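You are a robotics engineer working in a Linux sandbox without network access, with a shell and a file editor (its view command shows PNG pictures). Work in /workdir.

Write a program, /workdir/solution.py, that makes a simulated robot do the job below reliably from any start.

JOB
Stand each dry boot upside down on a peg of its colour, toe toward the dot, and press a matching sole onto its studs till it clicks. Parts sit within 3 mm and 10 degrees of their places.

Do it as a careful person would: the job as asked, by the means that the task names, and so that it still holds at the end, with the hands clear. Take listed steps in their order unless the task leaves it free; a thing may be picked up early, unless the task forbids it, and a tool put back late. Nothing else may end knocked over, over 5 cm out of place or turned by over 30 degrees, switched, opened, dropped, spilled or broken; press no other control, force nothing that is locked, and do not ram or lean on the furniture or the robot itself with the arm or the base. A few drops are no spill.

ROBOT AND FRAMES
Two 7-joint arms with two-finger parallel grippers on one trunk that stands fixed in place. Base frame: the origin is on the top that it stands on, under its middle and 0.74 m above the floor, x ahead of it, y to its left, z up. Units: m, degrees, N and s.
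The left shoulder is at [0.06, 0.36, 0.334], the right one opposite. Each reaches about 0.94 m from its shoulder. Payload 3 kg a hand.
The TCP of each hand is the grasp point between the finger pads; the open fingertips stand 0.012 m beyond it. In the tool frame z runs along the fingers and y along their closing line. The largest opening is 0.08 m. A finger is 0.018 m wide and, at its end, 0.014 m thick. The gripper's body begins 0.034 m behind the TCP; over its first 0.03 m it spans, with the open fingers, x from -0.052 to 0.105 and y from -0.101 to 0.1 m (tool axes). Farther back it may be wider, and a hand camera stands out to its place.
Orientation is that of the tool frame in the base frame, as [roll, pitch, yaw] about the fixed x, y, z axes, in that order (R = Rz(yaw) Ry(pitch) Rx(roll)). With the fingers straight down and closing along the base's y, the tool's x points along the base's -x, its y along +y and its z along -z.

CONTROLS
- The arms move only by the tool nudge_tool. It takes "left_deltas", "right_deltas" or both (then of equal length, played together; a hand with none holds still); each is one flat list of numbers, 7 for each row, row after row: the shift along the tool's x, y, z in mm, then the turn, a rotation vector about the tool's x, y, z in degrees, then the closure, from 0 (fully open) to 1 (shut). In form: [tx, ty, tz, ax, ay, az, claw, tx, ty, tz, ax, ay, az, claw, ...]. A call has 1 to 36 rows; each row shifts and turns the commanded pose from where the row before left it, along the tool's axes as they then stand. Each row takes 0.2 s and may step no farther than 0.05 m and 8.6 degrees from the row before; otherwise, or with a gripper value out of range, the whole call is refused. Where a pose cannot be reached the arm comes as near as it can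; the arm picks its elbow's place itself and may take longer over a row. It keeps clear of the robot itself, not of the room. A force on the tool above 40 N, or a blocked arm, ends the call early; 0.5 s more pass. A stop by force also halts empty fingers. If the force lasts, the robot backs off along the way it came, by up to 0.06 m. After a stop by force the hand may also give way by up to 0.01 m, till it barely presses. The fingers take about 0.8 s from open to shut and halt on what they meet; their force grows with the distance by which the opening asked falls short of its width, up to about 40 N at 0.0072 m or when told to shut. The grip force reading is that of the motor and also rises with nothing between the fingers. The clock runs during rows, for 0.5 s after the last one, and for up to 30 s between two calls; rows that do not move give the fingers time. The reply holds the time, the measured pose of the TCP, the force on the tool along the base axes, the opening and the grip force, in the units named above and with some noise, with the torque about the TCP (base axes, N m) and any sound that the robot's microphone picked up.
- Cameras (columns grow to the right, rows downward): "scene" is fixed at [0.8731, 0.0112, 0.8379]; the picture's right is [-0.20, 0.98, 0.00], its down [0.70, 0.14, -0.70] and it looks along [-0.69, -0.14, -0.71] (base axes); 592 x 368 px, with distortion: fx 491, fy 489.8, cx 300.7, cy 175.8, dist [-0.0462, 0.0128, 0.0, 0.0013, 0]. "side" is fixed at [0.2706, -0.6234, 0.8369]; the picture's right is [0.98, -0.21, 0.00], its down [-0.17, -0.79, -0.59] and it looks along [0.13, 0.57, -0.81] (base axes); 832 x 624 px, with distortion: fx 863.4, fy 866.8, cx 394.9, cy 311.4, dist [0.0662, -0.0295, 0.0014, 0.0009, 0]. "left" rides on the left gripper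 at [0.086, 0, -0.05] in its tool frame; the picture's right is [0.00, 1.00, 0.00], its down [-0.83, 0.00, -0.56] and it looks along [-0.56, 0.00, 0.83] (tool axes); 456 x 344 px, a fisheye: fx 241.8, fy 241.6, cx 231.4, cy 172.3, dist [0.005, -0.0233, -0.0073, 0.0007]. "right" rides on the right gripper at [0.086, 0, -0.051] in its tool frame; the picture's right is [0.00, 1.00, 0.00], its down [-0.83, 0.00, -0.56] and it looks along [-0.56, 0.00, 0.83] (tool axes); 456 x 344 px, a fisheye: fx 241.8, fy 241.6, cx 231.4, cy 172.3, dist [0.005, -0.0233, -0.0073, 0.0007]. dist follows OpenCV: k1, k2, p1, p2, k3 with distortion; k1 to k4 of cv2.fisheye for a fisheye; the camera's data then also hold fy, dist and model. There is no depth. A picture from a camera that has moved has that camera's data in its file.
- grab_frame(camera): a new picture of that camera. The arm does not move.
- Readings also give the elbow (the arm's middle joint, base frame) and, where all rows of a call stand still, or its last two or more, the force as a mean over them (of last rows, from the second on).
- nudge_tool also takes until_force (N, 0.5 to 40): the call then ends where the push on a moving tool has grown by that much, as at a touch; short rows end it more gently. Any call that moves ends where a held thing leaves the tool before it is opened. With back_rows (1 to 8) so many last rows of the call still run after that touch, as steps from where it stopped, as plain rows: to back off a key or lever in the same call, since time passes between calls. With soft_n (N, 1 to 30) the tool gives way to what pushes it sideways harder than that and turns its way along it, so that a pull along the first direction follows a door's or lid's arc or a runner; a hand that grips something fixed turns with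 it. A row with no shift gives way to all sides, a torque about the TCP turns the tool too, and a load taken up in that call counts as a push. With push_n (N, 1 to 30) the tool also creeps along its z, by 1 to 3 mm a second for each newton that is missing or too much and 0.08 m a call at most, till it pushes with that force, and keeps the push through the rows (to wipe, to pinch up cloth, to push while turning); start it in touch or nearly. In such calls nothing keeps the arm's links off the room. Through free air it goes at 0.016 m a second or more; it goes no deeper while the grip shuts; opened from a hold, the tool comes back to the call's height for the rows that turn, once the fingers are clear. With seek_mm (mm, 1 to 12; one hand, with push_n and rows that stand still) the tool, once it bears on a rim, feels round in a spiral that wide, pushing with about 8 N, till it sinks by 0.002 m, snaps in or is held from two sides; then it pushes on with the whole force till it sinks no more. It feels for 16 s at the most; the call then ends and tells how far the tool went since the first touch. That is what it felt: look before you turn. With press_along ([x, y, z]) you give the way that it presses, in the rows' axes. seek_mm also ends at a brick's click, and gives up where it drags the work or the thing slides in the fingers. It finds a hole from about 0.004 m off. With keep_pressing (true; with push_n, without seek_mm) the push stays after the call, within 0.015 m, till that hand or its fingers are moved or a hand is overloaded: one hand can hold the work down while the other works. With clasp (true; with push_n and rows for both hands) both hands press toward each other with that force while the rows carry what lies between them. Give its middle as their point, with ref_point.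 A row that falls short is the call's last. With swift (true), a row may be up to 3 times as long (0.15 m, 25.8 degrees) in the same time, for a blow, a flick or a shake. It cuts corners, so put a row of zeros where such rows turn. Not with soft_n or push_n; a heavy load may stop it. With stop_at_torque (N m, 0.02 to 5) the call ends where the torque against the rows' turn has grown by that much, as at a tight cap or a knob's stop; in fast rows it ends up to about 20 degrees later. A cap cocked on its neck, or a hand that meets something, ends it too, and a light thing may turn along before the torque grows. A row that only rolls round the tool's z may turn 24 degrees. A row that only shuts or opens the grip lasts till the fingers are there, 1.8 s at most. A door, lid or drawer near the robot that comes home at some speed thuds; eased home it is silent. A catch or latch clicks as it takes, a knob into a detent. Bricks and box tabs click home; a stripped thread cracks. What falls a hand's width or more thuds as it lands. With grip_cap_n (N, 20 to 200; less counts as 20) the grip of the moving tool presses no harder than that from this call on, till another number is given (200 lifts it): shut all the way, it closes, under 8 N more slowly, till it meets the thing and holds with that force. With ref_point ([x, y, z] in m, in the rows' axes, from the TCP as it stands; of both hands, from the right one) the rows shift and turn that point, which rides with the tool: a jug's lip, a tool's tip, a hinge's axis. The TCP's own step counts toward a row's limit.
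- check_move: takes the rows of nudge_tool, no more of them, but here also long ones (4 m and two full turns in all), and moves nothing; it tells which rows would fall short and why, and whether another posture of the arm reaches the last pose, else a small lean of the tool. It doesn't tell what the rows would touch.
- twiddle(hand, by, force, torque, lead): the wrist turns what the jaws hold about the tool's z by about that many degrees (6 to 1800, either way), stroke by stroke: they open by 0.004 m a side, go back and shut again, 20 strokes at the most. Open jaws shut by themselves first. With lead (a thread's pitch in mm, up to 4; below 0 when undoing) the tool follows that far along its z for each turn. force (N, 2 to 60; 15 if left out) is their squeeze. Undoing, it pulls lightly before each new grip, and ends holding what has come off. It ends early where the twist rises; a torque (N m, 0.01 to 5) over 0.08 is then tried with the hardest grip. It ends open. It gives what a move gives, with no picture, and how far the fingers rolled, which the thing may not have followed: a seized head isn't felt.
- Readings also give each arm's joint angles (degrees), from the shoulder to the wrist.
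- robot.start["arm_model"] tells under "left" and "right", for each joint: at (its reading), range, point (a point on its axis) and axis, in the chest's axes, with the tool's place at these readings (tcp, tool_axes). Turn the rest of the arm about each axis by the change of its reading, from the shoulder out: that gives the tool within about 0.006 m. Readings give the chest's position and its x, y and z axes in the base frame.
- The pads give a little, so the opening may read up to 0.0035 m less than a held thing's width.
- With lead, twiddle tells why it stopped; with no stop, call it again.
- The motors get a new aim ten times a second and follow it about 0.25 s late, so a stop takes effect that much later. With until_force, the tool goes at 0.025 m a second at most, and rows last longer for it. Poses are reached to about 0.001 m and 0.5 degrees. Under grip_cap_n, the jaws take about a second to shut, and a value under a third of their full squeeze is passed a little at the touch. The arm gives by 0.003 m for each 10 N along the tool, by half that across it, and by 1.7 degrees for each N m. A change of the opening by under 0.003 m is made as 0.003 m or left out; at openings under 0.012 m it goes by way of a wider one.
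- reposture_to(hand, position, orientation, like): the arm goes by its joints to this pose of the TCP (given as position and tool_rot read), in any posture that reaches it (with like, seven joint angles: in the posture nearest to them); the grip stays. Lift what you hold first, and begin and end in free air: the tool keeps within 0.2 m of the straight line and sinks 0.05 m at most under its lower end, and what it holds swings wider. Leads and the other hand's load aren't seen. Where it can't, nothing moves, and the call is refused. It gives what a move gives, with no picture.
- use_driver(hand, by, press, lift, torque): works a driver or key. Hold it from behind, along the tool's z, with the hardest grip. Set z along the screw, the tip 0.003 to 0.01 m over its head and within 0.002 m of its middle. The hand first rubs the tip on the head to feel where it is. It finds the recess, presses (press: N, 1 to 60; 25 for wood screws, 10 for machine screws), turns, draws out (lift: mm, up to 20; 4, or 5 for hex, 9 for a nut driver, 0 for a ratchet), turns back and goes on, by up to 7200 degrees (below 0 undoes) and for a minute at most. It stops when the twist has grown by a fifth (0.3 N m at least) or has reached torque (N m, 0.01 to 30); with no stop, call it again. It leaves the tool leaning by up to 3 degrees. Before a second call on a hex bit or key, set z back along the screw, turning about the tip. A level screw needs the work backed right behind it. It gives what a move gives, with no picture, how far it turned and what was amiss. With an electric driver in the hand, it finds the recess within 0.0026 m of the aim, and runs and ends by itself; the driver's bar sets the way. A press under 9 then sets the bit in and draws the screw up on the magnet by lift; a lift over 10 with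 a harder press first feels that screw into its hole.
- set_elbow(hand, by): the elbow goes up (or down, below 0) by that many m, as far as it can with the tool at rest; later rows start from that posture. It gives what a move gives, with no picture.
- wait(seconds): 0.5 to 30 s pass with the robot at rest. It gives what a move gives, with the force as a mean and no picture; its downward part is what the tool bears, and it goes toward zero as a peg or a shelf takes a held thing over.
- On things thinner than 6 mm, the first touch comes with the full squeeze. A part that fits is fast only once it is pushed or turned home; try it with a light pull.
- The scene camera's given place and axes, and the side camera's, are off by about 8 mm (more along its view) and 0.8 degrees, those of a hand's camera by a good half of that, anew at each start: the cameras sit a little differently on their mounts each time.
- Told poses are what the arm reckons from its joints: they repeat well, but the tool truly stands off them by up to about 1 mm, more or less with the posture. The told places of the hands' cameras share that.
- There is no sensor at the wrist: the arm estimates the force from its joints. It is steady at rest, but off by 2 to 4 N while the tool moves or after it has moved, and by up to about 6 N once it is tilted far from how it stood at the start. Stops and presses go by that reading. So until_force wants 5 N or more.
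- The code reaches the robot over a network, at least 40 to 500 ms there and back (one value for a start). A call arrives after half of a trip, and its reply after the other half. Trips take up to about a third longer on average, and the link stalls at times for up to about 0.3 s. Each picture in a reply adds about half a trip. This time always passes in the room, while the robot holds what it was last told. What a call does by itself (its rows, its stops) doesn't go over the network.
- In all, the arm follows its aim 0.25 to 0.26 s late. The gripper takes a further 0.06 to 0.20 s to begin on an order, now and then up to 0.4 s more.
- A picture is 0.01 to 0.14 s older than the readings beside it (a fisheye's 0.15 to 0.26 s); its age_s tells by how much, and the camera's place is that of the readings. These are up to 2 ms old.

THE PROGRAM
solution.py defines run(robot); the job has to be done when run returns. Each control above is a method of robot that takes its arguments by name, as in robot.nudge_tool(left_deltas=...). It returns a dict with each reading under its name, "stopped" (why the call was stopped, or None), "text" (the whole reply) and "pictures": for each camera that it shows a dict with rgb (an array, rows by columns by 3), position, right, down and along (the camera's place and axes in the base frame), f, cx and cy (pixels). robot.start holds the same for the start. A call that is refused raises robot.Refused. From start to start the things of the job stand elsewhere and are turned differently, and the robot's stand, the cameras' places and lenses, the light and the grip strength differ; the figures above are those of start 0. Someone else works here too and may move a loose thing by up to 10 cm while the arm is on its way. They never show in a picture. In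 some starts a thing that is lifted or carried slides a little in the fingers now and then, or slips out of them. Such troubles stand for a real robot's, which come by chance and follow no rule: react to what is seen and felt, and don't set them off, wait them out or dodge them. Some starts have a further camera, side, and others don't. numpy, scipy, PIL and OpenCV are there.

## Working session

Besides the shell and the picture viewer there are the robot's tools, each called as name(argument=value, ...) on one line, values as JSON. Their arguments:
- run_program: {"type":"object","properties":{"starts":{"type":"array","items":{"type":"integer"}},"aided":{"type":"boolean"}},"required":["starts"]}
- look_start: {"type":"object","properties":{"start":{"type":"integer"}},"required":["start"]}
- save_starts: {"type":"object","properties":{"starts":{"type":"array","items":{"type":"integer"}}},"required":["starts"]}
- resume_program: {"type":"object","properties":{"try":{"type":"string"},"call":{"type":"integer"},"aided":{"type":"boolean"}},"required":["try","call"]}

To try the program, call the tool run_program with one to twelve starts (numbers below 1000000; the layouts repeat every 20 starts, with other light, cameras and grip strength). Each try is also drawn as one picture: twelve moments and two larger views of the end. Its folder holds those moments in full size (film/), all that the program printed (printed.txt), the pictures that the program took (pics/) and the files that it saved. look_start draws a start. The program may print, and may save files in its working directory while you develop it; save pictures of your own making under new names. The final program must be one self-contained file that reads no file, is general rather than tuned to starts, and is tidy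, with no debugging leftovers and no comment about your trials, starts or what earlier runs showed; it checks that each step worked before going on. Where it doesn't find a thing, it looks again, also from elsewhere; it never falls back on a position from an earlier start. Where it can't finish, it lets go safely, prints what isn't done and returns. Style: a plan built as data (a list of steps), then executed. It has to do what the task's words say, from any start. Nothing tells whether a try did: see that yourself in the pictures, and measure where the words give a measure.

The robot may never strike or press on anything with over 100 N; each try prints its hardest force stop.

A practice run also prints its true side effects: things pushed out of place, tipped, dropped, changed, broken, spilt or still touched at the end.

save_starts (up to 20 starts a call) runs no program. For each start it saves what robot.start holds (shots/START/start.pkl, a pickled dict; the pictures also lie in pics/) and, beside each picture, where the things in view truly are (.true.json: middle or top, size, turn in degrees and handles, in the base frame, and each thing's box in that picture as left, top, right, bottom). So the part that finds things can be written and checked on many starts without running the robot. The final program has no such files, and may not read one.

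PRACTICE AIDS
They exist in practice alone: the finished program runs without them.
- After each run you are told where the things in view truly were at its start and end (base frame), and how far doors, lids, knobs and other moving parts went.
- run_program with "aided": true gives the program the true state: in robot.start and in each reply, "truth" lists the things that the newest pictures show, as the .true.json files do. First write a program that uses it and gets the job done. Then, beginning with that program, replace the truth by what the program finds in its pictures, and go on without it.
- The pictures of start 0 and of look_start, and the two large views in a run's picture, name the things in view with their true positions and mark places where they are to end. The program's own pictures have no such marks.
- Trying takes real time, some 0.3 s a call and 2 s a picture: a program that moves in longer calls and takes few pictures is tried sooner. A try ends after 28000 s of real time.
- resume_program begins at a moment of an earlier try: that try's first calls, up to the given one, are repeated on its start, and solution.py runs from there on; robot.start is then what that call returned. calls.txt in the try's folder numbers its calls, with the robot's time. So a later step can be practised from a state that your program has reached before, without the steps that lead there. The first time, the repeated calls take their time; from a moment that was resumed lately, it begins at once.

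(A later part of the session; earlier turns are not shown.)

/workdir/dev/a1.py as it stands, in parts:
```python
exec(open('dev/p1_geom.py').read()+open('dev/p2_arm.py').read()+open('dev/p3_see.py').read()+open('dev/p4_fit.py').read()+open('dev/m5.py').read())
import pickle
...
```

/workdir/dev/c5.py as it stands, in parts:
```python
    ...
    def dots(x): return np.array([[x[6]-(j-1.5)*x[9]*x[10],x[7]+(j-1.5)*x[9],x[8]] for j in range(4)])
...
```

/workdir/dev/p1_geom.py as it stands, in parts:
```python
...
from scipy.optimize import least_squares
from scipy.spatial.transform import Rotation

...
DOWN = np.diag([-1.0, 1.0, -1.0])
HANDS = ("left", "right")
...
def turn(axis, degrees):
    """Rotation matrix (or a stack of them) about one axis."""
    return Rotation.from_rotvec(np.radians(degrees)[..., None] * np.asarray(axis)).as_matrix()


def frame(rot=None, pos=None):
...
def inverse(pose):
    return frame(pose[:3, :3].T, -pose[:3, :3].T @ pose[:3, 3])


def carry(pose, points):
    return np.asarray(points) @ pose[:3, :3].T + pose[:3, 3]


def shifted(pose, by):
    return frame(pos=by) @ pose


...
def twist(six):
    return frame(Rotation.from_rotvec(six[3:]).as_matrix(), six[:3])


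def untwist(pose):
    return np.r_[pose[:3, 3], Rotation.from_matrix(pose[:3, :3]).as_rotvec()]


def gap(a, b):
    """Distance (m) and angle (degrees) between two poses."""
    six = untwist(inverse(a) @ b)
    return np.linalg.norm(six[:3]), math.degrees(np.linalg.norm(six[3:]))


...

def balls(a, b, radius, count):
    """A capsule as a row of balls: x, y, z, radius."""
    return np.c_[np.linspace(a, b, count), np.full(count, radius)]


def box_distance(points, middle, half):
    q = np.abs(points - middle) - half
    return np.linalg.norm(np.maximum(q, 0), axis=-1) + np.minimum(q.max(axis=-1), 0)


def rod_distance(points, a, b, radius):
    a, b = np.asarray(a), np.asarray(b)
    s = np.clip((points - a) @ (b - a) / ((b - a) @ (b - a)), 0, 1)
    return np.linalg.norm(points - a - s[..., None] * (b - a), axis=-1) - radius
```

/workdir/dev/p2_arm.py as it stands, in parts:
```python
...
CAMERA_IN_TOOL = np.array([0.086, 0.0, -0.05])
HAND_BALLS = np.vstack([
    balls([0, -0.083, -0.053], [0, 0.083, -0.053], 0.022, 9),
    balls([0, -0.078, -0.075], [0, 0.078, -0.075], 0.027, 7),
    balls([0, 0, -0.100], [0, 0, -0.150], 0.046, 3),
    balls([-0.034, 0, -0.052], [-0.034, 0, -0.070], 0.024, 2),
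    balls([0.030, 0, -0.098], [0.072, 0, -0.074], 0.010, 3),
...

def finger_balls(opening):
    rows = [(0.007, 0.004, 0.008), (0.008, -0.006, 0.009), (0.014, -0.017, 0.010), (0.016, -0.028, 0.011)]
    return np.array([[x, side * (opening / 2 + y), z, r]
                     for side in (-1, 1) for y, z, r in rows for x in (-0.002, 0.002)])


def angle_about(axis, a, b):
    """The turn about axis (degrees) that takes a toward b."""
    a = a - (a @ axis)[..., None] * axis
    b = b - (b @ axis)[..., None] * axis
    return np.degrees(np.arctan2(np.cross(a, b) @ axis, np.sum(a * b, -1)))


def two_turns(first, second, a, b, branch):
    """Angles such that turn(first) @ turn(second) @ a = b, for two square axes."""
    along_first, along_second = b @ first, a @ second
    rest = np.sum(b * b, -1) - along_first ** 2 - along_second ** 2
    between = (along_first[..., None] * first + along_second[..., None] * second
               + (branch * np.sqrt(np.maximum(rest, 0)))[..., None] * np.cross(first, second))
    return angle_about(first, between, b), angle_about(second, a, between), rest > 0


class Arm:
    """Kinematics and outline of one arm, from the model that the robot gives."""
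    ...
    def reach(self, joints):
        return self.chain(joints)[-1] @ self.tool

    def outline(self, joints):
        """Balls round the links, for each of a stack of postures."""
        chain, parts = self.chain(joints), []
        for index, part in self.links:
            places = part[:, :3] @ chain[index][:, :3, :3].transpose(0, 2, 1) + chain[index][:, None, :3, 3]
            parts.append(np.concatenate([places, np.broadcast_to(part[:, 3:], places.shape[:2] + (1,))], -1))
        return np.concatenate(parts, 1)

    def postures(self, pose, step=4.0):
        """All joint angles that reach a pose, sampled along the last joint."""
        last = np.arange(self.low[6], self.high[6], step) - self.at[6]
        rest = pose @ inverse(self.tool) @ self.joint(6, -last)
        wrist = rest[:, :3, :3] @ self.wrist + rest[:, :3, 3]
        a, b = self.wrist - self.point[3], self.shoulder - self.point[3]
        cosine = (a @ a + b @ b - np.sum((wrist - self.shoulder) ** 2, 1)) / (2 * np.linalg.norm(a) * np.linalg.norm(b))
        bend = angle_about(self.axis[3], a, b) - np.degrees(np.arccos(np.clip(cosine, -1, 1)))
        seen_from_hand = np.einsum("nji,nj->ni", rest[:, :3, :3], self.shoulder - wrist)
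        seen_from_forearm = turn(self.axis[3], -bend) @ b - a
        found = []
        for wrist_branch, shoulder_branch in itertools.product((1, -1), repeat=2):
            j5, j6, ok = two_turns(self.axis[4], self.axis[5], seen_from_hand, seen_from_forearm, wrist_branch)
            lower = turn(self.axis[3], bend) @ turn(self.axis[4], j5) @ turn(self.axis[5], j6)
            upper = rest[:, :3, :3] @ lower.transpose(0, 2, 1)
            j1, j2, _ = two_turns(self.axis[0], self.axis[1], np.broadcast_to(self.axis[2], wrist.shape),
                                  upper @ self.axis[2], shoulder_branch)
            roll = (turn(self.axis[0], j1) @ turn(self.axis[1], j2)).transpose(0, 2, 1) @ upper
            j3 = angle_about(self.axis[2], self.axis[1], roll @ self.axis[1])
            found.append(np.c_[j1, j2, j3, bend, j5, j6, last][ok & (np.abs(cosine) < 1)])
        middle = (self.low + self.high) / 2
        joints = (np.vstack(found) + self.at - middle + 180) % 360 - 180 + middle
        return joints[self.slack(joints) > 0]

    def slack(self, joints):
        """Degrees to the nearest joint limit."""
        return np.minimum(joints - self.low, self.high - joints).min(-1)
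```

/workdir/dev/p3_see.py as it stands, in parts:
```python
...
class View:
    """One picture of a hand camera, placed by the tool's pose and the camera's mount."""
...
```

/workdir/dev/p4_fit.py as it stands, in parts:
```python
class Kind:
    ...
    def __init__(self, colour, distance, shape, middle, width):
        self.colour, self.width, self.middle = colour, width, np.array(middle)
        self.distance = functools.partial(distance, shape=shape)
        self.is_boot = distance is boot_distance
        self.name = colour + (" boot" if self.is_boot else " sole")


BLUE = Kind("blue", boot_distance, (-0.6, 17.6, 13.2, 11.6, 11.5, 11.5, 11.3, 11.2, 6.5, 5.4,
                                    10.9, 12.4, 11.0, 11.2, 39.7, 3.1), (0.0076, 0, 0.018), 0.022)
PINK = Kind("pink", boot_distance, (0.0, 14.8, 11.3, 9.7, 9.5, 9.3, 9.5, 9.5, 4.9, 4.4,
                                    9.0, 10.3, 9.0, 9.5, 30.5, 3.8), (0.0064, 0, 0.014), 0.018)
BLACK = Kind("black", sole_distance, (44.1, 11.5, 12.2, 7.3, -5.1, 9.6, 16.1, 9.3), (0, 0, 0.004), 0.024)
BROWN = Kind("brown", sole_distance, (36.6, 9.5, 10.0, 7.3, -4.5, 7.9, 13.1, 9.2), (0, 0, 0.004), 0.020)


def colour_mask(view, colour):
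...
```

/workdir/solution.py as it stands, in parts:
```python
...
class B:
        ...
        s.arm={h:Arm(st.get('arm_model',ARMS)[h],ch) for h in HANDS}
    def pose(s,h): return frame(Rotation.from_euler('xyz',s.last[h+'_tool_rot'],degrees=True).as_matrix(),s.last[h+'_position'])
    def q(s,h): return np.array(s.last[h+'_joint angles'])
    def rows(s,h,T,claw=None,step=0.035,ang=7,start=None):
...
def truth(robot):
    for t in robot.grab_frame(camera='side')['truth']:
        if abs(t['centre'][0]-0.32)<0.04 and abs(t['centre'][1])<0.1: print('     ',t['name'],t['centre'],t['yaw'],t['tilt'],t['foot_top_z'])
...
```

View /workdir/pics/v.png

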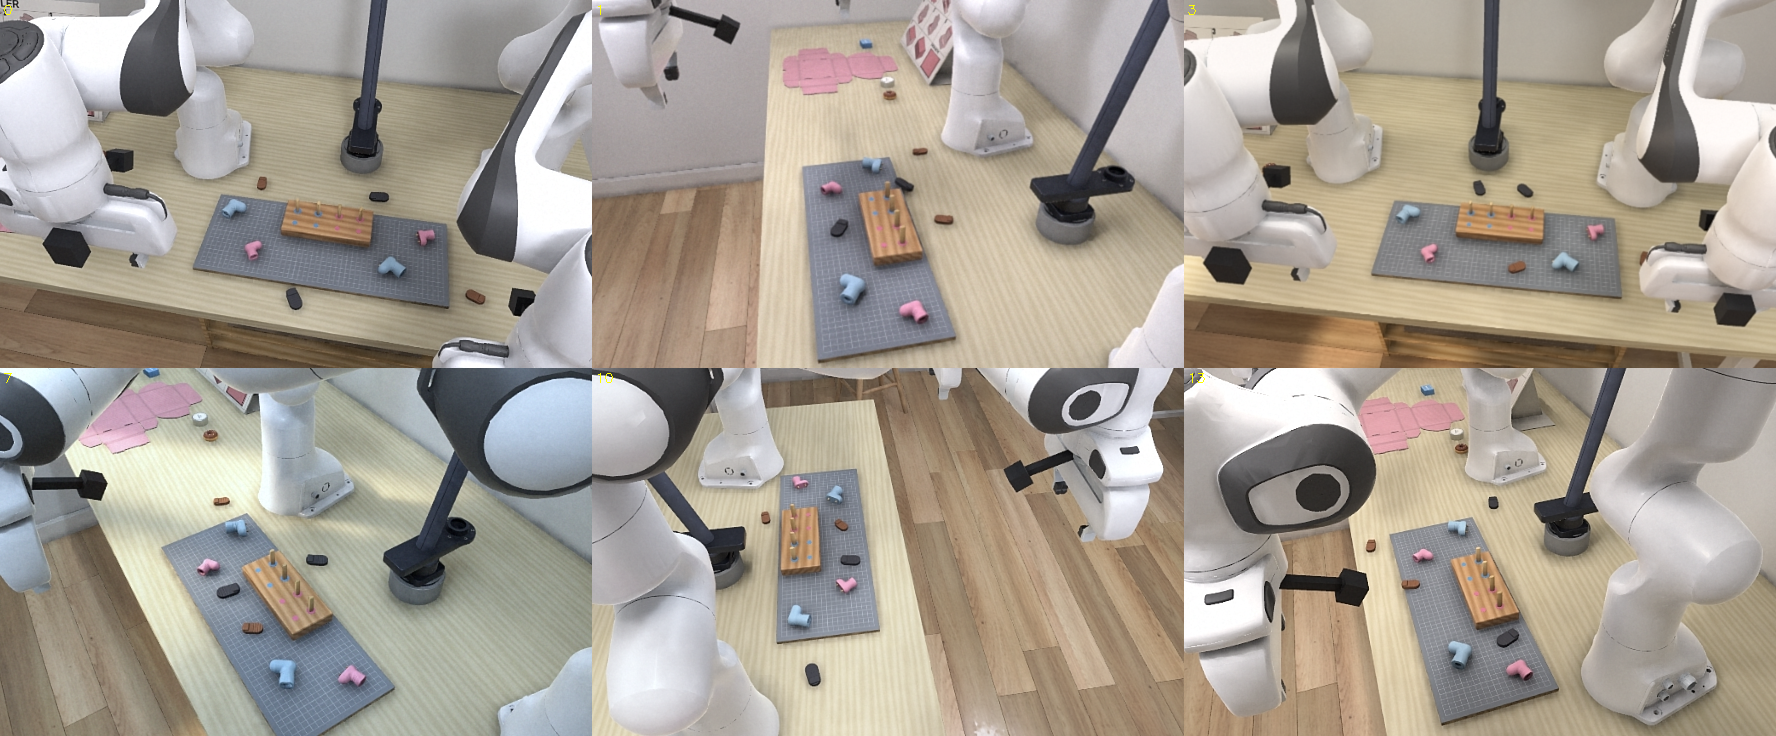

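```bash
cd /workdir; python3 - <<'E'
s=open('dev/p1_geom.py').read()
s=s.replace("from scipy.spatial.transform import Rotation","from scipy.spatial.distance import cdist\nfrom scipy.spatial.transform import Rotation")
s=s.replace('''def balls(a, b, radius, count):''','''def between(a, b, share):
    """The pose that lies a share of the way from a to b."""
    return a @ twist(share * untwist(inverse(a) @ b))


def balls(a, b, radius, count):''')
s=s.replace('''def box_distance(''','''def carry_balls(poses, outline):
    """Balls as they lie at a pose, or at each of a stack of poses."""
    places = outline[:, :3] @ np.swapaxes(poses[..., :3, :3], -1, -2) + poses[..., None, :3, 3]
    return np.concatenate([places, np.broadcast_to(outline[:, 3:], places.shape[:-1] + (1,))], -1)


def ball_distance(points, outline):
    if not len(outline):
        return np.ones(points.shape[:-1])
    return (cdist(points.reshape(-1, 3), outline[:, :3]) - outline[:, 3]).min(1).reshape(points.shape[:-1])


def box_distance(''')
open('dev/p1_geom.py','w').write(s)
s=open('dev/p2_arm.py').read()
i=s.index('def finger_balls'); j=s.index('def angle_about')
s=s[:i]+'''def finger_balls(opening):
    tip = [(x, y, z, 0.002) for x in (-0.007, 0, 0.007) for y in (0.002, 0.012) for z in (0.010, 0.003, -0.004)]
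    finger = np.array(tip + [(0, 0.011, -0.013, 0.009), (0, 0.018, -0.024, 0.010)]) + [0, opening / 2, 0, 0]
    return np.vstack([finger, finger * [1, -1, 1, 1]])


'''+s[j:]
i=s.index('        chain, parts = self.chain(joints), []'); j=s.index('    def postures')
s=s[:i]+'''        chain = self.chain(joints)
        return np.concatenate([carry_balls(chain[index], part) for index, part in self.links], -2)

'''+s[j:]
s=s.replace("between = (","middle = (").replace("angle_about(first, between, b), angle_about(second, a, between)","angle_about(first, middle, b), angle_about(second, a, middle)")
s=s.replace("""    middle = (along_first[..., None] * first + along_second[..., None] * second
               + (""","""    middle = (along_first[..., None] * first + along_second[..., None] * second
              + (""")
open('dev/p2_arm.py','w').write(s)
E
cat > dev/p5_room.py <<'E'
# ---------------------------------------------------------------- the room and the way through it

MAT_TOP, BLOCK_TOP, PEG_TOP = 0.009, 0.034, 0.070
MAT_HALF, BLOCK_HALF = np.array([0.100, 0.250]), np.array([0.042, 0.092])
PEG_X, DOT_X, PEG_YS = -0.012, 0.020, (-0.066, -0.022, 0.022, 0.066)


class Trouble(Exception):
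    """A step did not work out."""


class Part:
    """A boot or a sole, where it was last seen, and the peg that it has gone to."""

    def __init__(self, kind, pose):
        self.kind, self.pose, self.peg = kind, pose, None

    @property
    def middle(self):
        return carry(self.pose, self.kind.middle)


class Room:
    """The things on the table. The block's frame lies on its top, with x from the pegs toward the dots."""

    def __init__(self):
        self.mat, self.block, self.colours, self.parts = None, None, None, []

    def peg(self, index):
        """The frame at the foot of a peg."""
        return self.block @ frame(pos=[PEG_X, PEG_YS[index], 0])

    def support(self, point):
        """The height of the flat top that lies under a point."""
        for pose, half in ((self.block, BLOCK_HALF), (self.mat, MAT_HALF)):
            if np.all(np.abs(carry(inverse(pose), point)[:2]) < half):
                return pose[2, 3]
        return 0.0

    def fixed_distance(self, points):
        near = [points[..., 2], points[..., 0] + 0.26,
                box_distance(points, [-0.1, -0.85, 0], [0.25, 0.3, 0.26]),
                np.maximum(np.hypot(points[..., 0], points[..., 1]) - 0.051, points[..., 2] - 0.08),
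                box_distance(points, [-0.027, 0, 0.093], [0.104, 0.029, 0.014]),
                rod_distance(points, [-0.005, 0, 0.1], [-0.16, 0, 0.8], 0.027)]
        if self.block is None:
            return np.min(near + [points[..., 2] - 0.11], 0)
        on_block = carry(inverse(self.block), points)
        near += [box_distance(carry(inverse(self.mat), points), -0.02 * Z, np.r_[MAT_HALF + 0.001, 0.02]),
                 box_distance(on_block, -0.02 * Z, np.r_[BLOCK_HALF + 0.001, 0.02])]
        near += [rod_distance(on_block, [PEG_X, y, 0], [PEG_X, y, PEG_TOP - BLOCK_TOP - 0.003], 0.005) for y in PEG_YS]
        return np.min(near, 0)

    def clearance(self, outline, skip=(), others=()):
        """For each stack of balls, its distance from the room, from the parts not skipped and from other balls."""
        things = [carry_balls(part.pose, part.kind.balls) for part in self.parts if part not in skip]
        things = np.vstack(things + list(others) + [np.zeros((0, 4))])
        points = outline[..., :3]
        return (np.minimum(self.fixed_distance(points), ball_distance(points, things)) - outline[..., 3]).min(-1)


def hand_outline(opening, load=None):
    """Balls round a hand in the tool's frame; load is a held part's kind and its pose in that frame."""
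    held = [] if load is None else [carry_balls(load[1], load[0].balls)]
    return np.vstack([HAND_BALLS, finger_balls(opening)] + held)


class Planner:
    """Postures and paths of one arm among the things of the room and the balls round the other arm."""

    def __init__(self, arm, room, outline, others, skip=()):
        self.arm, self.room, self.outline, self.others, self.skip = arm, room, outline, others, skip

    def hand_clearance(self, poses):
        return self.room.clearance(carry_balls(poses, self.outline), self.skip, [self.others, self.arm.column])

    def link_clearance(self, joints):
        """How far the links are from the room, less a margin, and from the arm's own body."""
        links = self.arm.outline(joints)
        far = np.concatenate([links[:, 10:], carry_balls(self.arm.reach(joints), HAND_BALLS)], 1)
        own = np.linalg.norm(far[:, 3:, None, :3] - links[:, None, :7, :3], axis=-1) - far[:, 3:, None, 3] - links[:, None, :7, 3]
        column = ball_distance(links[:, 7:, :3], self.arm.column) - links[:, 7:, 3]
        outside = self.room.clearance(links[:, 3:], self.skip, [self.others]) - 0.008
        return outside, np.minimum(own.min((1, 2)), column.min(1))

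    def postures(self, pose, near=None, pull=0.25):
        """The clear postures at a pose and their merits, best first."""
        joints = self.arm.postures(pose, 2.0)
        joints = joints[self.arm.slack(joints) > 4]
        if not len(joints):
            return joints, np.zeros(0)
        outside, own = self.link_clearance(joints)
        merit = (3 * np.minimum(self.arm.slack(joints), 16) + 1000 * np.minimum(outside, 0.04) + 1000 * np.minimum(own, 0.025)
                 + 200 * self.arm.outline(joints)[:, 8, 2] - 0.3 * np.abs(joints[:, 2]) + 2 * np.minimum(np.abs(joints[:, 5]), 15))
        if near is not None:
            merit = merit - pull * np.abs(joints - near).max(1)
        order = [i for i in np.argsort(-merit) if min(outside[i], own[i]) > 0]
        return joints[order], merit[order]

    def follow(self, poses, near=None):
        """Merit and joint angles for poses that the arm can go through one after the other, or None."""
        if self.hand_clearance(np.array(poses)).min() < 0:
            return None
        options = []
        for pose in poses:
            options.append(self.postures(pose, None if options else near))
            if not len(options[-1][0]):
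                return None
        best = None
        for first, merit in zip(*options[0]):
            chain = [first]
            for (joints, _), a, b in zip(options[1:], poses, poses[1:]):
                change = np.abs(joints - chain[-1]).max(1)
                distance, angle = gap(a, b)
                if change.min() > 8 + 400 * distance + 1.5 * angle:
                    break
                chain.append(joints[change.argmin()])
            else:
                best = merit, chain
                break
        return best

    def route(self, start, goal):
        """Postures between which the joints can move evenly from start to goal, or None."""
        ends = np.array([start, goal])
        tips = self.arm.reach(ends)
        outside, own = self.link_clearance(ends)
        at_ends = np.minimum(outside, self.hand_clearance(tips))

        @functools.lru_cache(None)
        def clear(a, b):
            joints = np.linspace(a, b, 3 + int(np.abs(np.subtract(a, b)).max() / 3))
            poses = self.arm.reach(joints)
            away = cdist(poses[:, :3, 3], tips[:, :3, 3])
            wanted = np.minimum((np.minimum(0.6 * at_ends, at_ends - 0.001) + 0.1 * away).min(1), 0.025)
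            outside, from_self = self.link_clearance(joints)
            return (np.all(np.minimum(outside, self.hand_clearance(poses)) > wanted)
                    and from_self.min() > min(own.min(), 0) - 0.002)

        def raised(joints, pose):
            found = [tuple(joints)]
            for lift in (0.08 * Z, 0.16 * Z, 0.12 * Z + 0.06 * X):
                options = self.postures(shifted(pose, lift), joints, pull=3)[0]
                found += [tuple(options[0])] if len(options) else []
            return found

        if clear(tuple(start), tuple(goal)):
            return [goal]
        legs = [(a, b) for a in raised(start, tips[0]) if clear(tuple(start), a)
                for b in raised(goal, tips[1]) if clear(b, tuple(goal))]
        random = np.random.default_rng(0)
        paths = [[a, b] for a, b in legs]
        for _ in range(150):
            a, b = legs[random.integers(len(legs))] if legs else (tuple(start), tuple(goal))
            via = np.add(a, b) / 2 + random.normal(size=7) * [25, 25, 25, 25, 30, 35, 30]
            paths.append([a, tuple(np.clip(via, self.arm.low + 8, self.arm.high - 8)), b])
        paths = [[tuple(start)] + path + [tuple(goal)] for path in paths]
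        for path in sorted(paths, key=lambda path: np.linalg.norm(np.diff(path, axis=0)[:, :6], axis=1).sum()):
            if all(clear(a, b) for a, b in zip(path, path[1:])):
                return [np.array(b) for a, b in zip(path, path[1:]) if a != b]
        return None

    def pieces(self, start, goal):
        """An even joint move cut into pieces along which the tool goes nearly straight."""
        tips = self.arm.reach(np.linspace(start, goal, 12))[:, :3, 3]
        stray = rod_distance(tips, tips[0], tips[-1] + 1e-6, 0).max()
        if stray < 0.12 and tips[:, 2].min() > min(tips[0, 2], tips[-1, 2]) - 0.025:
            return [goal]
        return self.pieces(start, (start + goal) / 2) + self.pieces((start + goal) / 2, goal)


E
cat > dev/p6_hand.py <<'E'
# ---------------------------------------------------------------- the hands

WIDEST = 0.08


class Hand:
    """One arm with its gripper and its camera."""

    def __init__(self, cell, name):
        self.cell, self.name, self.side = cell, name, 1 if name == "left" else -1
        start = cell.readings
        self.arm = Arm(start["arm_model"][name], frame(np.array(start["chest axes"]).T, start["chest position"]))
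        picture = start["pictures"][name]
        axes = Rotation.from_matrix(np.c_[picture["right"], picture["down"], picture["along"]]).as_matrix()
        self.mount = inverse(self.pose) @ frame(axes, picture["position"])
        self.white = np.zeros(2)
        self.closure = 1 - self.opening / WIDEST
        self.part, self.hold = None, None

    def reading(self, what):
        return self.cell.readings[f"{self.name}_{what}"]

    @property
    def pose(self):
        return frame(Rotation.from_euler("xyz", self.reading("tool_rot"), degrees=True).as_matrix(), self.reading("position"))

    @property
    def joints(self):
        return np.array(self.reading("joint angles"))

    @property
    def opening(self):
        return self.reading("opening")

    @property
    def other(self):
        return next(hand for hand in self.cell.hands if hand is not self)

    def own_outline(self, opening=None):
        return hand_outline(opening or self.opening, self.part and (self.part.kind, self.hold))

    def outline(self, joints=None, own=None):
        """Balls round the whole arm, as it stands or in another posture."""
        pose = self.pose if joints is None else self.arm.reach(joints)
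        return np.vstack([self.arm.column, self.arm.outline(self.joints if joints is None else joints),
                          carry_balls(pose, self.own_outline() if own is None else own)])

    def planner(self, own=None, others=None, skip=()):
        held = [hand.part for hand in self.cell.hands if hand.part]
        return Planner(self.arm, self.cell.room, self.own_outline() if own is None else own,
                       self.other.outline() if others is None else others, list(skip) + held)

    def order(self, rows, **options):
        """Play rows of shift (mm) and turn (degrees) at the present closure; tells why they stopped, if they did."""
        for first in range(0, len(rows), 36):
            deltas = [float(value) for row in rows[first:first + 36] for value in (*row, self.closure)]
            if self.cell.ask("nudge_tool", **{self.name + "_deltas": deltas}, **options):
                break
        return self.cell.readings["stopped"]

    def move(self, target, step=0.02, **options):
        """Go to a pose in a straight line."""
        distance, angle = gap(self.pose, target)
        count = max(1, math.ceil(distance / step), math.ceil(angle / 6))
        poses = [between(self.pose, target, share) for share in np.linspace(0, 1, count + 1)]
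        rows = [untwist(inverse(a) @ b) * np.repeat([1000, 180 / math.pi], 3) for a, b in zip(poses, poses[1:])]
        return self.order(rows + [np.zeros(6)], **options)

    def settle(self, target, within=0.0005, step=0.02):
        """Go to a pose through free air and work off what the joints fall short by."""
        for _ in range(5):
            if self.move(target, step):
                raise Trouble(f"the {self.name} arm was stopped on its way")
            distance, angle = gap(self.pose, target)
            if distance < within and angle < 0.5 + 300 * within:
                return
        if distance > within + 0.002:
            raise Trouble(f"the {self.name} arm does not get to its place")

    def go(self, target, joints=None, skip=()):
        """Go to a pose by the joints, on a way that keeps clear of everything."""
        planner = self.planner(skip=skip)
        if joints is None:
            found = planner.follow([target], self.joints)
            if found is None:
                raise Trouble(f"the {self.name} arm can't reach there")
            joints = found[1][0]
        for _ in range(3):
            route = planner.route(self.joints, joints)
            if route is None:
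                break
            for leg in [piece for a, b in zip([self.joints] + route, route) for piece in planner.pieces(a, b)]:
                pose = target if np.array_equal(leg, joints) else self.arm.reach(leg)
                if self.cell.ask("reposture_to", hand=self.name, position=pose[:3, 3].tolist(), like=leg.tolist(),
                                 orientation=Rotation.from_matrix(pose[:3, :3]).as_euler("xyz", degrees=True).tolist()):
                    raise Trouble(f"the {self.name} arm was stopped on its way")
                if np.abs(self.joints - leg).max() > 25:
                    break
            if gap(self.pose, target)[0] < 0.005 and gap(self.pose, target)[1] < 3:
                return
        raise Trouble(f"no clear way for the {self.name} arm")

    def open(self, width):
        self.closure = 1 - min(width, WIDEST) / WIDEST
        self.order([np.zeros(6)])

    def shut(self, force):
        self.closure = 1.0
        self.order([np.zeros(6)], grip_cap_n=force)

    def look(self):
        self.cell.ask("wait", seconds=0.5)
        picture = self.cell.robot.grab_frame(camera=self.name)["pictures"][self.name]
        return View(picture, self.pose, self.opening, self.mount, self.white)

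    def park(self):
        place = frame(turn(Z, 20 * self.side) @ DOWN, [0.44, 0.52 * self.side, 0.36])
        if gap(self.pose, place)[0] > 0.01:
            self.go(place)


def viewpoint(target, distance, azimuth, elevation):
    """The tool's pose that points its camera at a target."""
    rot = turn(Z, azimuth) @ turn(Y, elevation - 56) @ DOWN
    return frame(rot, target - rot @ (distance * np.array([-0.56, 0, 0.83]) + CAMERA_IN_TOOL))


class Cell:
    """The robot, its latest readings and what is known of the room."""

    def __init__(self, robot):
        self.robot, self.readings, self.heard = robot, robot.start, []
        self.room = Room()
        self.hands = [Hand(self, name) for name in HANDS]

    def ask(self, control, **arguments):
        """Call a control; tells why it was stopped, if it was."""
        try:
            self.readings = getattr(self.robot, control)(**arguments)
        except self.robot.Refused as refusal:
            raise Trouble(f"{control} was refused: {refusal}") from refusal
        self.heard.append(str(self.readings.get("heard", "")))
        return self.readings["stopped"]


E
python3 - <<'E'
s=open('/workdir/dev/p4_fit.py').read()
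s=s.replace('''        self.name = colour + (" boot" if self.is_boot else " sole")
''','''        self.name = colour + (" boot" if self.is_boot else " sole")
        radius = width / 2
        if self.is_boot:
            self.height, toe = shape[14] / 1000, (shape[1] + shape[3]) / 1000
            self.balls = np.vstack([balls(0.006 * Z, (self.height - 0.007) * Z, radius, 4),
                                    [[toe - radius, 0, 0.006, radius], [toe / 2 - radius / 2, 0, 0.006, radius]]])
        else:
            self.height, self.length = 0.011, shape[0] / 1000
            row = balls([0.007 - self.length / 2, 0, 0.0055], [self.length / 2 - 0.007, 0, 0.0055], 0.0055, 5)
            self.balls = np.vstack([row + [0, side * (radius - 0.0055), 0, 0] for side in (-1, 1)])
''')
open('/workdir/dev/p4_fit.py','w').write(s)
E
python3 - <<'E'
import json
j=json.load(open('/workdir/shots/5/pics/000_scene.true.json')); print(type(j)); print(j if isinstance(j,dict) else j[:3])
E
```

```text
<class 'dict'>
{'time_s': 0.0, 'things': [{'name': 'dry blue boot', 'centre': [0.322, -0.204, 0.02], 'size': [0.022, 0.043, 0.044], 'yaw': 17.0, 'tilt': 93, 'foot_top_z': [0.007, 0.033], 'box': [246, 173, 271, 189]}, {'name': 'dry blue boot', 'centre': [0.416, 0.138, 0.02], 'size': [0.022, 0.043, 0.044], 'yaw': -120.0, 'tilt': 90, 'foot_top_z': [0.009, 0.031], 'box': [370, 262, 401, 286]}, {'name': 'dry pink boot', 'centre': [0.418, -0.136, 0.018], 'size': [0.018, 0.036, 0.036], 'yaw': 66.0, 'tilt': 93, 'foot_top_z': [0.008, 0.029], 'box': [252, 213, 270, 230]}, {'name': 'dry pink boot', 'centre': [0.328, 0.203, 0.018], 'size': [0.018, 0.036, 0.036], 'yaw': 107.0, 'tilt': 90, 'foot_top_z': [0.009, 0.027], 'box': [424, 247, 445, 264]}, {'name': 'large black sole', 'centre': [0.431, 0.278, 0.006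], 'size': [0.024, 0.044, 0.011], 'yaw': -159.0, 'tilt': 0, 'foot_top_z': [0.0, 0.011], 'box': [442, 310, 468, 326]}, {'name': 'large black sole', 'centre': [0.42, -0.017, 0.015], 'size': [0.024, 0.044, 0.011], 'yaw': 76.0, 'tilt': 0, 'foot_top_z': [0.009, 0.02], 'box': [301, 236, 320, 254]}, {'name': 'small brown sole', 'centre': [0.516, 0.139, 0.006], 'size': [0.02, 0.037, 0.011], 'yaw': 162.0, 'tilt': 0, 'foot_top_z': [0.0, 0.011], 'box': [352, 310, 371, 329]}, {'name': 'small brown sole', 'centre': [0.485, -0.057, 0.011], 'size': [0.02, 0.037, 0.011], 'yaw': 40.0, 'tilt': 23, 'foot_top_z': [-0.002, 0.024], 'box': [267, 254, 285, 267]}, {'name': 'small work board', 'centre': [0.375, 0.0, 0.005], 'size': [0.5, 0.2, 0.009], 'yaw': 90.0, 'tilt': 0, 'foot_top_z': [0.0, 0.009], 'box': [201, 168, 464, 332]}, {'name': 'peg block', 'centre': [0.327, 0.0, 0.04], 'size': [0.184, 0.084, 0.061], 'yaw': 90.0, 'tilt': 0, 'foot_top_z': [0.009, 0.07], 'box': [292, 184, 389, 249]}]}
```

```bash
cd /workdir; cat > dev/spy.py <<'E'


import pickle, time
np.set_printoptions(precision=4, suppress=True, linewidth=170)
class Spy:
    def __init__(s, robot):
        s.r = robot; s.start = robot.start; s.Refused = robot.Refused; s.log = []; s.last = robot.start; s.tag = ''; s.times = {}
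    def __getattr__(s, name):
        def call(**kw):
            t0 = time.time(); r = getattr(s.r, name)(**kw); s.times.setdefault(name, []).append(time.time() - t0)
            if name == 'grab_frame':
                cam = kw['camera']; d = dict(r['pictures'][cam]); d.update(cam=cam, tag=s.tag, truth=r.get('truth'), t=s.last['t'])
                for h in HANDS:
                    d[h + '_pose'] = frame(Rotation.from_euler('xyz', s.last[h + '_tool_rot'], degrees=True).as_matrix(), s.last[h + '_position'])
                    d[h + '_opening'] = s.last[h + '_opening']; d[h + '_q'] = np.array(s.last[h + '_joint angles'])
                s.log.append(d)
            elif name != 'check_move':
                s.last = r
                if r['stopped'] or r.get('heard'): print('   @', r['t'], name, r['stopped'], r.get('heard'))
            return r
        return call
    def save(s):
        st = {k: v for k, v in s.start.items() if k != 'text'}
        pickle.dump(dict(start=st, log=s.log), open('log.pkl', 'wb'))
        print('times', {k: (len(v), round(sum(v) / len(v), 2)) for k, v in s.times.items()})
E
cat > dev/e6.py <<'E'
def run(robot):
    spy = Spy(robot)
    try: main(spy)
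    finally: spy.save()
def try_view(hand, options):
    pl = hand.planner()
    for pose in options:
        if pl.hand_clearance(pose) < 0.02: continue
        f = pl.follow([pose], hand.joints)
        if f is None: continue
        try: hand.go(pose, f[1][0])
        except Trouble as e: print('trouble', e); continue
        return hand.look()
    print('no view', hand.name, hand.cell.robot.tag)
def main(robot):
    cell = Cell(robot); truth = {}
    robot.tag = 'survey'
    for hand in cell.hands:
        hand.other.park()
        for x, y in ((0.38, 0.27), (0.19, 0.24), (0.26, 0.02)):
            try_view(hand, [viewpoint(np.array([x, y * hand.side, 0]), 0.34, 180 + a * hand.side, 62) for a in (0, 30, -30, 60, -60)])
    for d in robot.log:
        for t in d['truth']: truth[(t['name'], round(t['centre'][0], 2), round(t['centre'][1], 2))] = t
    blk = [t for t in truth.values() if t['name'] == 'peg block'][0]['centre']
    cell.room.block = frame(None, [blk[0], blk[1], BLOCK_TOP]); cell.room.mat = frame(None, [blk[0] + 0.048, blk[1], MAT_TOP])
    parts = [t for t in truth.values() if 'boot' in t['name'] or 'sole' in t['name']]
    print(len(parts), 'parts seen')
    for hand in cell.hands[::-1]:
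        hand.other.park()
        robot.tag = 'cal'
        c = carry(cell.room.block, [DOT_X, 0, 0])
        for az, el, d in ((180, 62, 0.19), (180, 90, 0.16), (110, 70, 0.17), (40, 88, 0.15), (0, 64, 0.19), (-50, 72, 0.16), (-90, 88, 0.18)):
            try_view(hand, [viewpoint(c, d, (az + a) * hand.side, el) for a in (0, 20, -20, 40, -40)])
        for t in parts:
            if (t['centre'][1] > blk[1]) != (hand.side > 0): continue
            robot.tag = 'part ' + t['name']
            c = np.array(t['centre'])
            az0 = 180 if c[0] < 0.3 else 0
            for d, el in ((0.15, 85), (0.13, 58)):
                try_view(hand, [viewpoint(c, d + e, az0 + a * hand.side, el) for e in (0, 0.05) for a in (0, 40, -40, 80, -80, 120, -120, 180)])
E
P="dev/p1_geom.py dev/p2_arm.py dev/p3_see.py dev/p4_fit.py dev/p5_room.py dev/p6_hand.py"; cat $P dev/spy.py dev/e6.py > solution.py
python3 - <<'E'
exec(open('/workdir/solution.py').read())
import time
class Fake:
    class Refused(Exception): pass
    def __init__(s,n):
        s.start=pickle.load(open(f'/workdir/shots/{n}/start.pkl','rb')); s.st=dict(s.start); s.n=n
    def reposture_to(s,hand,position,orientation,like):
        s.st[hand+'_position']=position; s.st[hand+'_tool_rot']=orientation; s.st[hand+'_joint angles']=like; s.st['stopped']=None
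        print(hand,np.round(position,3),np.round(like)); return dict(s.st)
    def wait(s,seconds): s.st['stopped']=None; return dict(s.st)
    def grab_frame(s,camera):
        import json
        return dict(pictures=s.start['pictures'],truth=json.load(open(f'/workdir/shots/{s.n}/pics/000_scene.true.json'))['things'])
t=time.time(); main(Spy(Fake(10))); print(time.time()-t)
E
```

```text
right [ 0.44 -0.52  0.36] [-18. -25.  -5. 140.  -2.  65.  -1.]
left [0.46  0.27  0.242] [  14.  -19.   -1.  155.   -3.   38. -165.]
no view left survey
left [0.34  0.02  0.242] [  52.  -12.    0.  148.   -7.   41. -123.]
left [0.44 0.52 0.36] [-23. -25.   0. 140.   0.  65.  -3.]
right [ 0.46  -0.27   0.242] [  14.  -19.   -1.  155.   -3.   38. -165.]
no view right survey
right [ 0.34  -0.02   0.242] [  52.  -12.    0.  148.   -7.   41. -123.]Traceback (most recent call last):
  File "<stdin>", line 14, in <module>
  File "<string>", line 771, in main
IndexError: list index out of range
```

```bash
cd /workdir; python3 - <<'E'
s=open('dev/e6.py').read()
s=s.replace("""for x, y in ((0.38, 0.27), (0.19, 0.24), (0.26, 0.02)):
            try_view(hand, [viewpoint(np.array([x, y * hand.side, 0]), 0.34, 180 + a * hand.side, 62) for a in (0, 30, -30, 60, -60)])""",
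"""for x, y, el in ((0.42, 0.28, 66), (0.20, 0.25, 50), (0.24, 0.04, 60)):
            try_view(hand, [viewpoint(np.array([x, y * hand.side, 0]), 0.34, 180 + a * hand.side, el) for a in (0, 30, -30, 60, -60)])""")
open('dev/e6.py','w').write(s)
E
P="dev/p1_geom.py dev/p2_arm.py dev/p3_see.py dev/p4_fit.py dev/p5_room.py dev/p6_hand.py"; cat $P dev/spy.py dev/e6.py > solution.py
cat > dev/fake.py <<'E'
exec(open('/workdir/solution.py').read())
import time,sys
class Fake:
    class Refused(Exception): pass
    def __init__(s,n):
        s.start=pickle.load(open(f'/workdir/shots/{n}/start.pkl','rb')); s.st=dict(s.start); s.n=n
    def reposture_to(s,hand,position,orientation,like):
        s.st[hand+'_position']=position; s.st[hand+'_tool_rot']=orientation; s.st[hand+'_joint angles']=like; s.st['stopped']=None
        print(hand,np.round(position,3),np.round(like)); return dict(s.st)
    def wait(s,seconds): s.st['stopped']=None; return dict(s.st)
    def grab_frame(s,camera):
        import json
        return dict(pictures=s.start['pictures'],truth=json.load(open(f'/workdir/shots/{s.n}/pics/000_scene.true.json'))['things'])
t=time.time(); main(Spy(Fake(int(sys.argv[1])))); print(time.time()-t)
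E
python3 dev/fake.py 2; grep -l "peg block" shots/*/pics/000_scene.true.json | tr '\n' ' '
```

```text
right [ 0.44 -0.52  0.36] [-18. -25.  -5. 140.  -2.  65.  -1.]
left [0.482 0.28  0.247] [  14.  -17.   -3.  154.   -5.   33. -165.]
left [0.328 0.25  0.22 ] [  21.  -35.    1.  169.    3.   52. -161.]
left [0.328 0.04  0.239] [  53.  -16.   -2.  152.   -6.   42. -125.]
left [0.44 0.52 0.36] [-23. -25.   0. 140.   0.  65.  -3.]
right [ 0.482 -0.28   0.247] [  14.  -17.   -3.  154.   -5.   33. -165.]
right [ 0.328 -0.25   0.22 ] [  21.  -35.    1.  168.    3.   52. -161.]
right [ 0.328 -0.04   0.239] [  53.  -16.   -2.  152.   -6.   42. -125.]
shots/1/pics/000_scene.true.json shots/11/pics/000_scene.true.json shots/12/pics/000_scene.true.json shots/17/pics/000_scene.true.json shots/18/pics/000_scene.true.json shots/4/pics/000_scene.true.json shots/5/pics/000_scene.true.json shots/6/pics/000_scene.true.json shots/7/pics/000_scene.true.json shots/8/pics/000_scene.true.json Traceback (most recent call last):
  File "/workdir/dev/fake.py", line 14, in <module>
    t=time.time(); main(Spy(Fake(int(sys.argv[1])))); print(time.time()-t)
                   ~~~~^^^^^^^^^^^^^^^^^^^^^^^^^^^^^
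  File "<string>", line 771, in main
IndexError: list index out of range
```

```bash
cd /workdir; python3 dev/fake.py 7 | tail -42
```

```text
right [ 0.242 -0.1    0.143] [ 53. -15.   1. 168.  12.  33.  43.]
right [ 0.259 -0.085  0.115] [ 77.  -1. -23. 156.   1.  41.   3.]
right [ 0.247 -0.06   0.126] [ 70.   6.  -5. 145. -15.  60. -15.]
right [ 0.241 -0.271  0.084] [104. -30. -84. 170. -54.  60.  15.]
right [ 0.427 -0.155  0.125] [  98.   12.  -70.  148. -131.    7.   68.]
right [ 0.23  -0.291  0.077] [  74.    9.  -61.  164. -153.  -14.  107.]
right [ 0.34  -0.404  0.066] [ 46.   4. -49. 166. -48.  30. -13.]
right [ 0.356 -0.236  0.082] [ 18.   8.   1. 151.  12.  49.   9.]
right [ 0.471 -0.2    0.078] [  7.  14.  18. 147.  83.  12. -59.]
right [ 0.333 -0.236  0.075] [  -3.   21.   34.  142.  154.  -24. -127.]
right [ 0.349 -0.167  0.079] [ 32.  11.  -3. 148.  19.  49.  13.]
right [ 0.326 -0.167  0.072] [ 37.   3.   0. 167.   6.  12.  31.]
right [ 0.326 -0.167  0.152] [ 34. -16.   2. 168.   3.  30.  33.]
right [ 0.117 -0.119  0.12 ] [ 84.  -9.  -3. 165. -12.  53.  -9.]
right [ 0.376 -0.004  0.334] [  68.  -17.  -30.  140. -138.   -7.   13.]
right [ 0.108 -0.152  0.063] [ 111.   12.  -42.  160. -149.  -12.   39.]
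right [ 0.383 -0.088  0.212] [  94.    4.  -62.  134. -156.  -25.   86.]
right [ 0.222 -0.388  0.07 ] [  72.   37.  -59.  156. -157.  -27.  111.]
trouble no clear way for the right arm
right [ 0.318 -0.383  0.13 ] [  -3.    2.  -17.  154. -156.  -25.   35.]
right [ 0.212 -0.428  0.106] [ -76.   -9.   42.  169. -160.  -16.  -13.]
right [ 0.44 -0.52  0.36] [-23. -25.   0. 140.   0.  65.  -3.]
left [0.5   0.188 0.258] [ 23.  -8.  -0. 139.  -5.  47. -53.]
left [ 0.256 -0.1    0.143] [  69.   10.   -1.  139.  -11.   30. -103.]
left [ 0.204 -0.1    0.105] [ 76.  15.   3. 139. -65.  38. -45.]
left [ 0.204 -0.1    0.185] [ 67.   3.  13. 141. -54.  44. -57.]
left [ 0.243 -0.088  0.125] [   5.   19.   55.  145.  -54.   15. -143.]
left [ 0.279 -0.074  0.176] [ 53.   5.   3. 139.  49.  44.  57.]
left [ 0.279 -0.074  0.096] [ 61.  17.  -4. 137.  60.  38.  45.]
left [ 0.242 -0.1    0.143] [ 68.  10.  -0. 136.  12.  37.  57.]
left [ 0.259 -0.115  0.115] [ 63.  21.   3. 122.   4.  52.  13.]
left [ 0.247 -0.14   0.126] [ 40.  38.  37. 103. -29.  81.   1.]
left [ 0.247 -0.14   0.206] [ 40.  30.  38. 101. -23.  88.  -3.]
left [0.354 0.038 0.084] [ 41.  19.   0. 133.  24.  53.  23.]
left [0.331 0.038 0.077] [ 52.  11.  -1. 151.   6.  19.  45.]
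left [0.19  0.103 0.082] [106.  -4. -41. 170. -90.  29. -29.]
left [0.213 0.103 0.075] [  90.   19.  -37.  144. -152.  -21.   29.]
left [0.48  0.054 0.15 ] [  75.   19.  -47.  132. -114.   -5.   26.]
left [0.715 0.266 0.303] [ 60.  18. -57. 120. -76.  11.  22.]
left [ 0.351 -0.069  0.079] [ 48.  28.   2. 118.  26.  56.  31.]
left [ 0.328 -0.069  0.072] [ 57.  21.   1. 135.   3.  25.  55.]
3.854546546936035
```

```bash
cd /workdir; python3 - <<'E'
s=open('dev/p6_hand.py').read()
s=s.replace('''    def park(self):''','''    def best_view(self, poses):
        """Merit, pose and joint angles of the handiest of some poses, the earlier ones preferred; or None."""
        planner, found = self.planner(), []
        for rank, pose in enumerate(poses):
            reached = planner.hand_clearance(pose) > 0.015 and planner.follow([pose], self.joints)
            if reached:
                found.append((reached[0] - 3 * rank, pose, reached[1][0]))
        return max(found, key=lambda option: option[0], default=None)

    def view(self, poses):
        """A list with a picture from one of the poses, or an empty list if none can be had."""
        found = self.best_view(poses)
        if found is None:
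            return []
        try:
            self.go(*found[1:])
        except Trouble as trouble:
            print(f"a view was left out: {trouble}")
            return []
        return [self.look()]

    def park(self):''')
open('dev/p6_hand.py','w').write(s)
s=open('dev/p5_room.py').read()
s=s.replace('''        paths = [[tuple(start)] + path + [tuple(goal)] for path in paths]
        for path in sorted(paths, key=lambda path: np.linalg.norm(np.diff(path, axis=0)[:, :6], axis=1).sum()):
''','''        for path in sorted([[tuple(start)] + path + [tuple(goal)] for path in paths], key=length):
''')
s=s.replace('''        if clear(tuple(start), tuple(goal)):''','''        def length(path):
            joints = np.array(path)
            return (np.linalg.norm(np.diff(joints[:, :6], axis=0), axis=1).sum()
                    + 200 * np.linalg.norm(np.diff(self.arm.reach(joints)[:, :3, 3], axis=0), axis=1).sum())

        if clear(tuple(start), tuple(goal)):''')
open('dev/p5_room.py','w').write(s)
s=open('dev/e6.py').read()
i=s.index('def try_view'); j=s.index('def main')
s=s[:i]+'''def try_view(hand, options):
    if not hand.view(options): print('no view', hand.name, hand.cell.robot.tag)
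'''+s[j:]
open('dev/e6.py','w').write(s)
E
P="dev/p1_geom.py dev/p2_arm.py dev/p3_see.py dev/p4_fit.py dev/p5_room.py dev/p6_hand.py"; cat $P dev/spy.py dev/e6.py > solution.py;python3 dev/fake.py 7 | tail -50
```

```text
left [0.451 0.334 0.247] [   8.  -22.   -2.  156.  -15.   42. -103.]
left [0.328 0.25  0.22 ] [  21.  -35.    1.  168.    3.   52. -161.]
left [0.328 0.04  0.239] [  53.  -16.   -2.  152.   -6.   42. -125.]
left [0.44 0.52 0.36] [-23. -25.   0. 140.   0.  65.  -3.]
right [ 0.451 -0.334  0.247] [   8.  -22.   -2.  156.  -15.   42. -103.]
right [ 0.328 -0.25   0.22 ] [  21.  -35.    1.  168.    3.   52. -161.]
right [ 0.328 -0.04   0.239] [  53.  -16.   -2.  152.   -6.   42. -125.]
8 parts seen
right [ 0.255 -0.103  0.143] [ 71. -17. -22. 170. -28.  26. -85.]
right [ 0.214 -0.072  0.105] [ 43.   1.  29. 158. -46.  46. -27.]
right [ 0.214 -0.072  0.185] [ 52. -15.  24. 159. -31.  54. -43.]
right [ 0.243 -0.112  0.125] [  77.    2.  -36.  153. -148.  -15.  -59.]
right [ 0.286 -0.114  0.096] [ 35.   4.   3. 155.  38.  46.  25.]
right [ 0.242 -0.1    0.143] [ 53. -15.   1. 168.  12.  33.  43.]
right [ 0.264 -0.09   0.115] [ 37.  -2.  15. 157.  10.  40.  13.]
right [ 0.247 -0.06   0.126] [ 70.   6.  -5. 145. -15.  60. -15.]
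right [ 0.26  -0.304  0.084] [ 82. -24. -83. 170. -28.  48.  31.]
right [ 0.36  -0.395  0.078] [ 78. -12. -91. 166. -68.  29.  -2.]
right [ 0.23  -0.291  0.077] [  74.    9.  -61.  164. -153.  -14.  107.]
right [ 0.34  -0.404  0.066] [ 46.   4. -49. 166. -48.  30. -13.]
right [ 0.356 -0.236  0.082] [ 18.   8.   1. 151.  12.  49.   9.]
right [ 0.31  -0.249  0.075] [-10.  16.  42. 150. 148. -18.   1.]
right [ 0.34  -0.191  0.079] [ 19.   5.   4. 157.  42.  39.  25.]
right [ 0.326 -0.167  0.072] [ 37.   3.   0. 167.   6.  12.  31.]
right [ 0.326 -0.167  0.152] [ 34. -16.   2. 168.   3.  30.  33.]
right [ 0.14  -0.123  0.12 ] [ 72.  -8.  -3. 164.   5.  53.   5.]
right [ 0.215 -0.039  0.146] [ 115.  -14.  -66.  161. -123.    8.   58.]
right [ 0.111 -0.142  0.063] [ 113.   15.  -45.  158. -145.  -15.   75.]
right [ 0.102 -0.149  0.155] [ 111.  -14.  -63.  164. -156.  -25.  111.]
right [ 0.222 -0.388  0.07 ] [  72.   37.  -59.  156. -157.  -27.  111.]
a view was left out: no clear way for the right arm
no view right part small brown sole
right [ 0.493 -0.477  0.198] [  47.  -11.  -72.  149. -131.    8.   72.]
right [ 0.44 -0.52  0.36] [-23. -25.   0. 140.   0.  65.  -3.]
left [0.5   0.188 0.258] [ 23.  -8.  -0. 139.  -5.  47. -53.]
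left [ 0.256 -0.1    0.143] [  69.   10.   -1.  139.  -11.   30. -103.]
left [ 0.204 -0.1    0.105] [ 76.  15.   3. 139. -65.  38. -45.]
left [ 0.236 -0.093  0.125] [  69.   10.   -2.  145.  -32.   16. -113.]
left [ 0.279 -0.074  0.096] [ 61.  17.  -4. 137.  60.  38.  45.]
left [ 0.242 -0.1    0.143] [ 68.  10.  -0. 136.  12.  37.  57.]
left [ 0.264 -0.11   0.115] [ 65.  20.  -1. 125.  12.  49.  25.]
left [ 0.273 -0.131  0.126] [ 62.  32.   2. 103.   6.  76.  11.]
left [0.354 0.038 0.084] [ 41.  19.   0. 133.  24.  53.  23.]
left [0.331 0.038 0.077] [ 52.  11.  -1. 151.   6.  19.  45.]
left [0.331 0.038 0.157] [ 46.  -2.   4. 151.   3.  32.  47.]
left [0.221 0.066 0.082] [ 66.   9.   1. 150. -21.  48. -15.]
left [0.225 0.088 0.075] [ 48.   1.  10. 169.  -8.  12. -35.]
left [ 0.351 -0.069  0.079] [ 48.  28.   2. 118.  26.  56.  31.]
left [ 0.328 -0.069  0.072] [ 57.  21.   1. 135.   3.  25.  55.]
4.541625022888184
```

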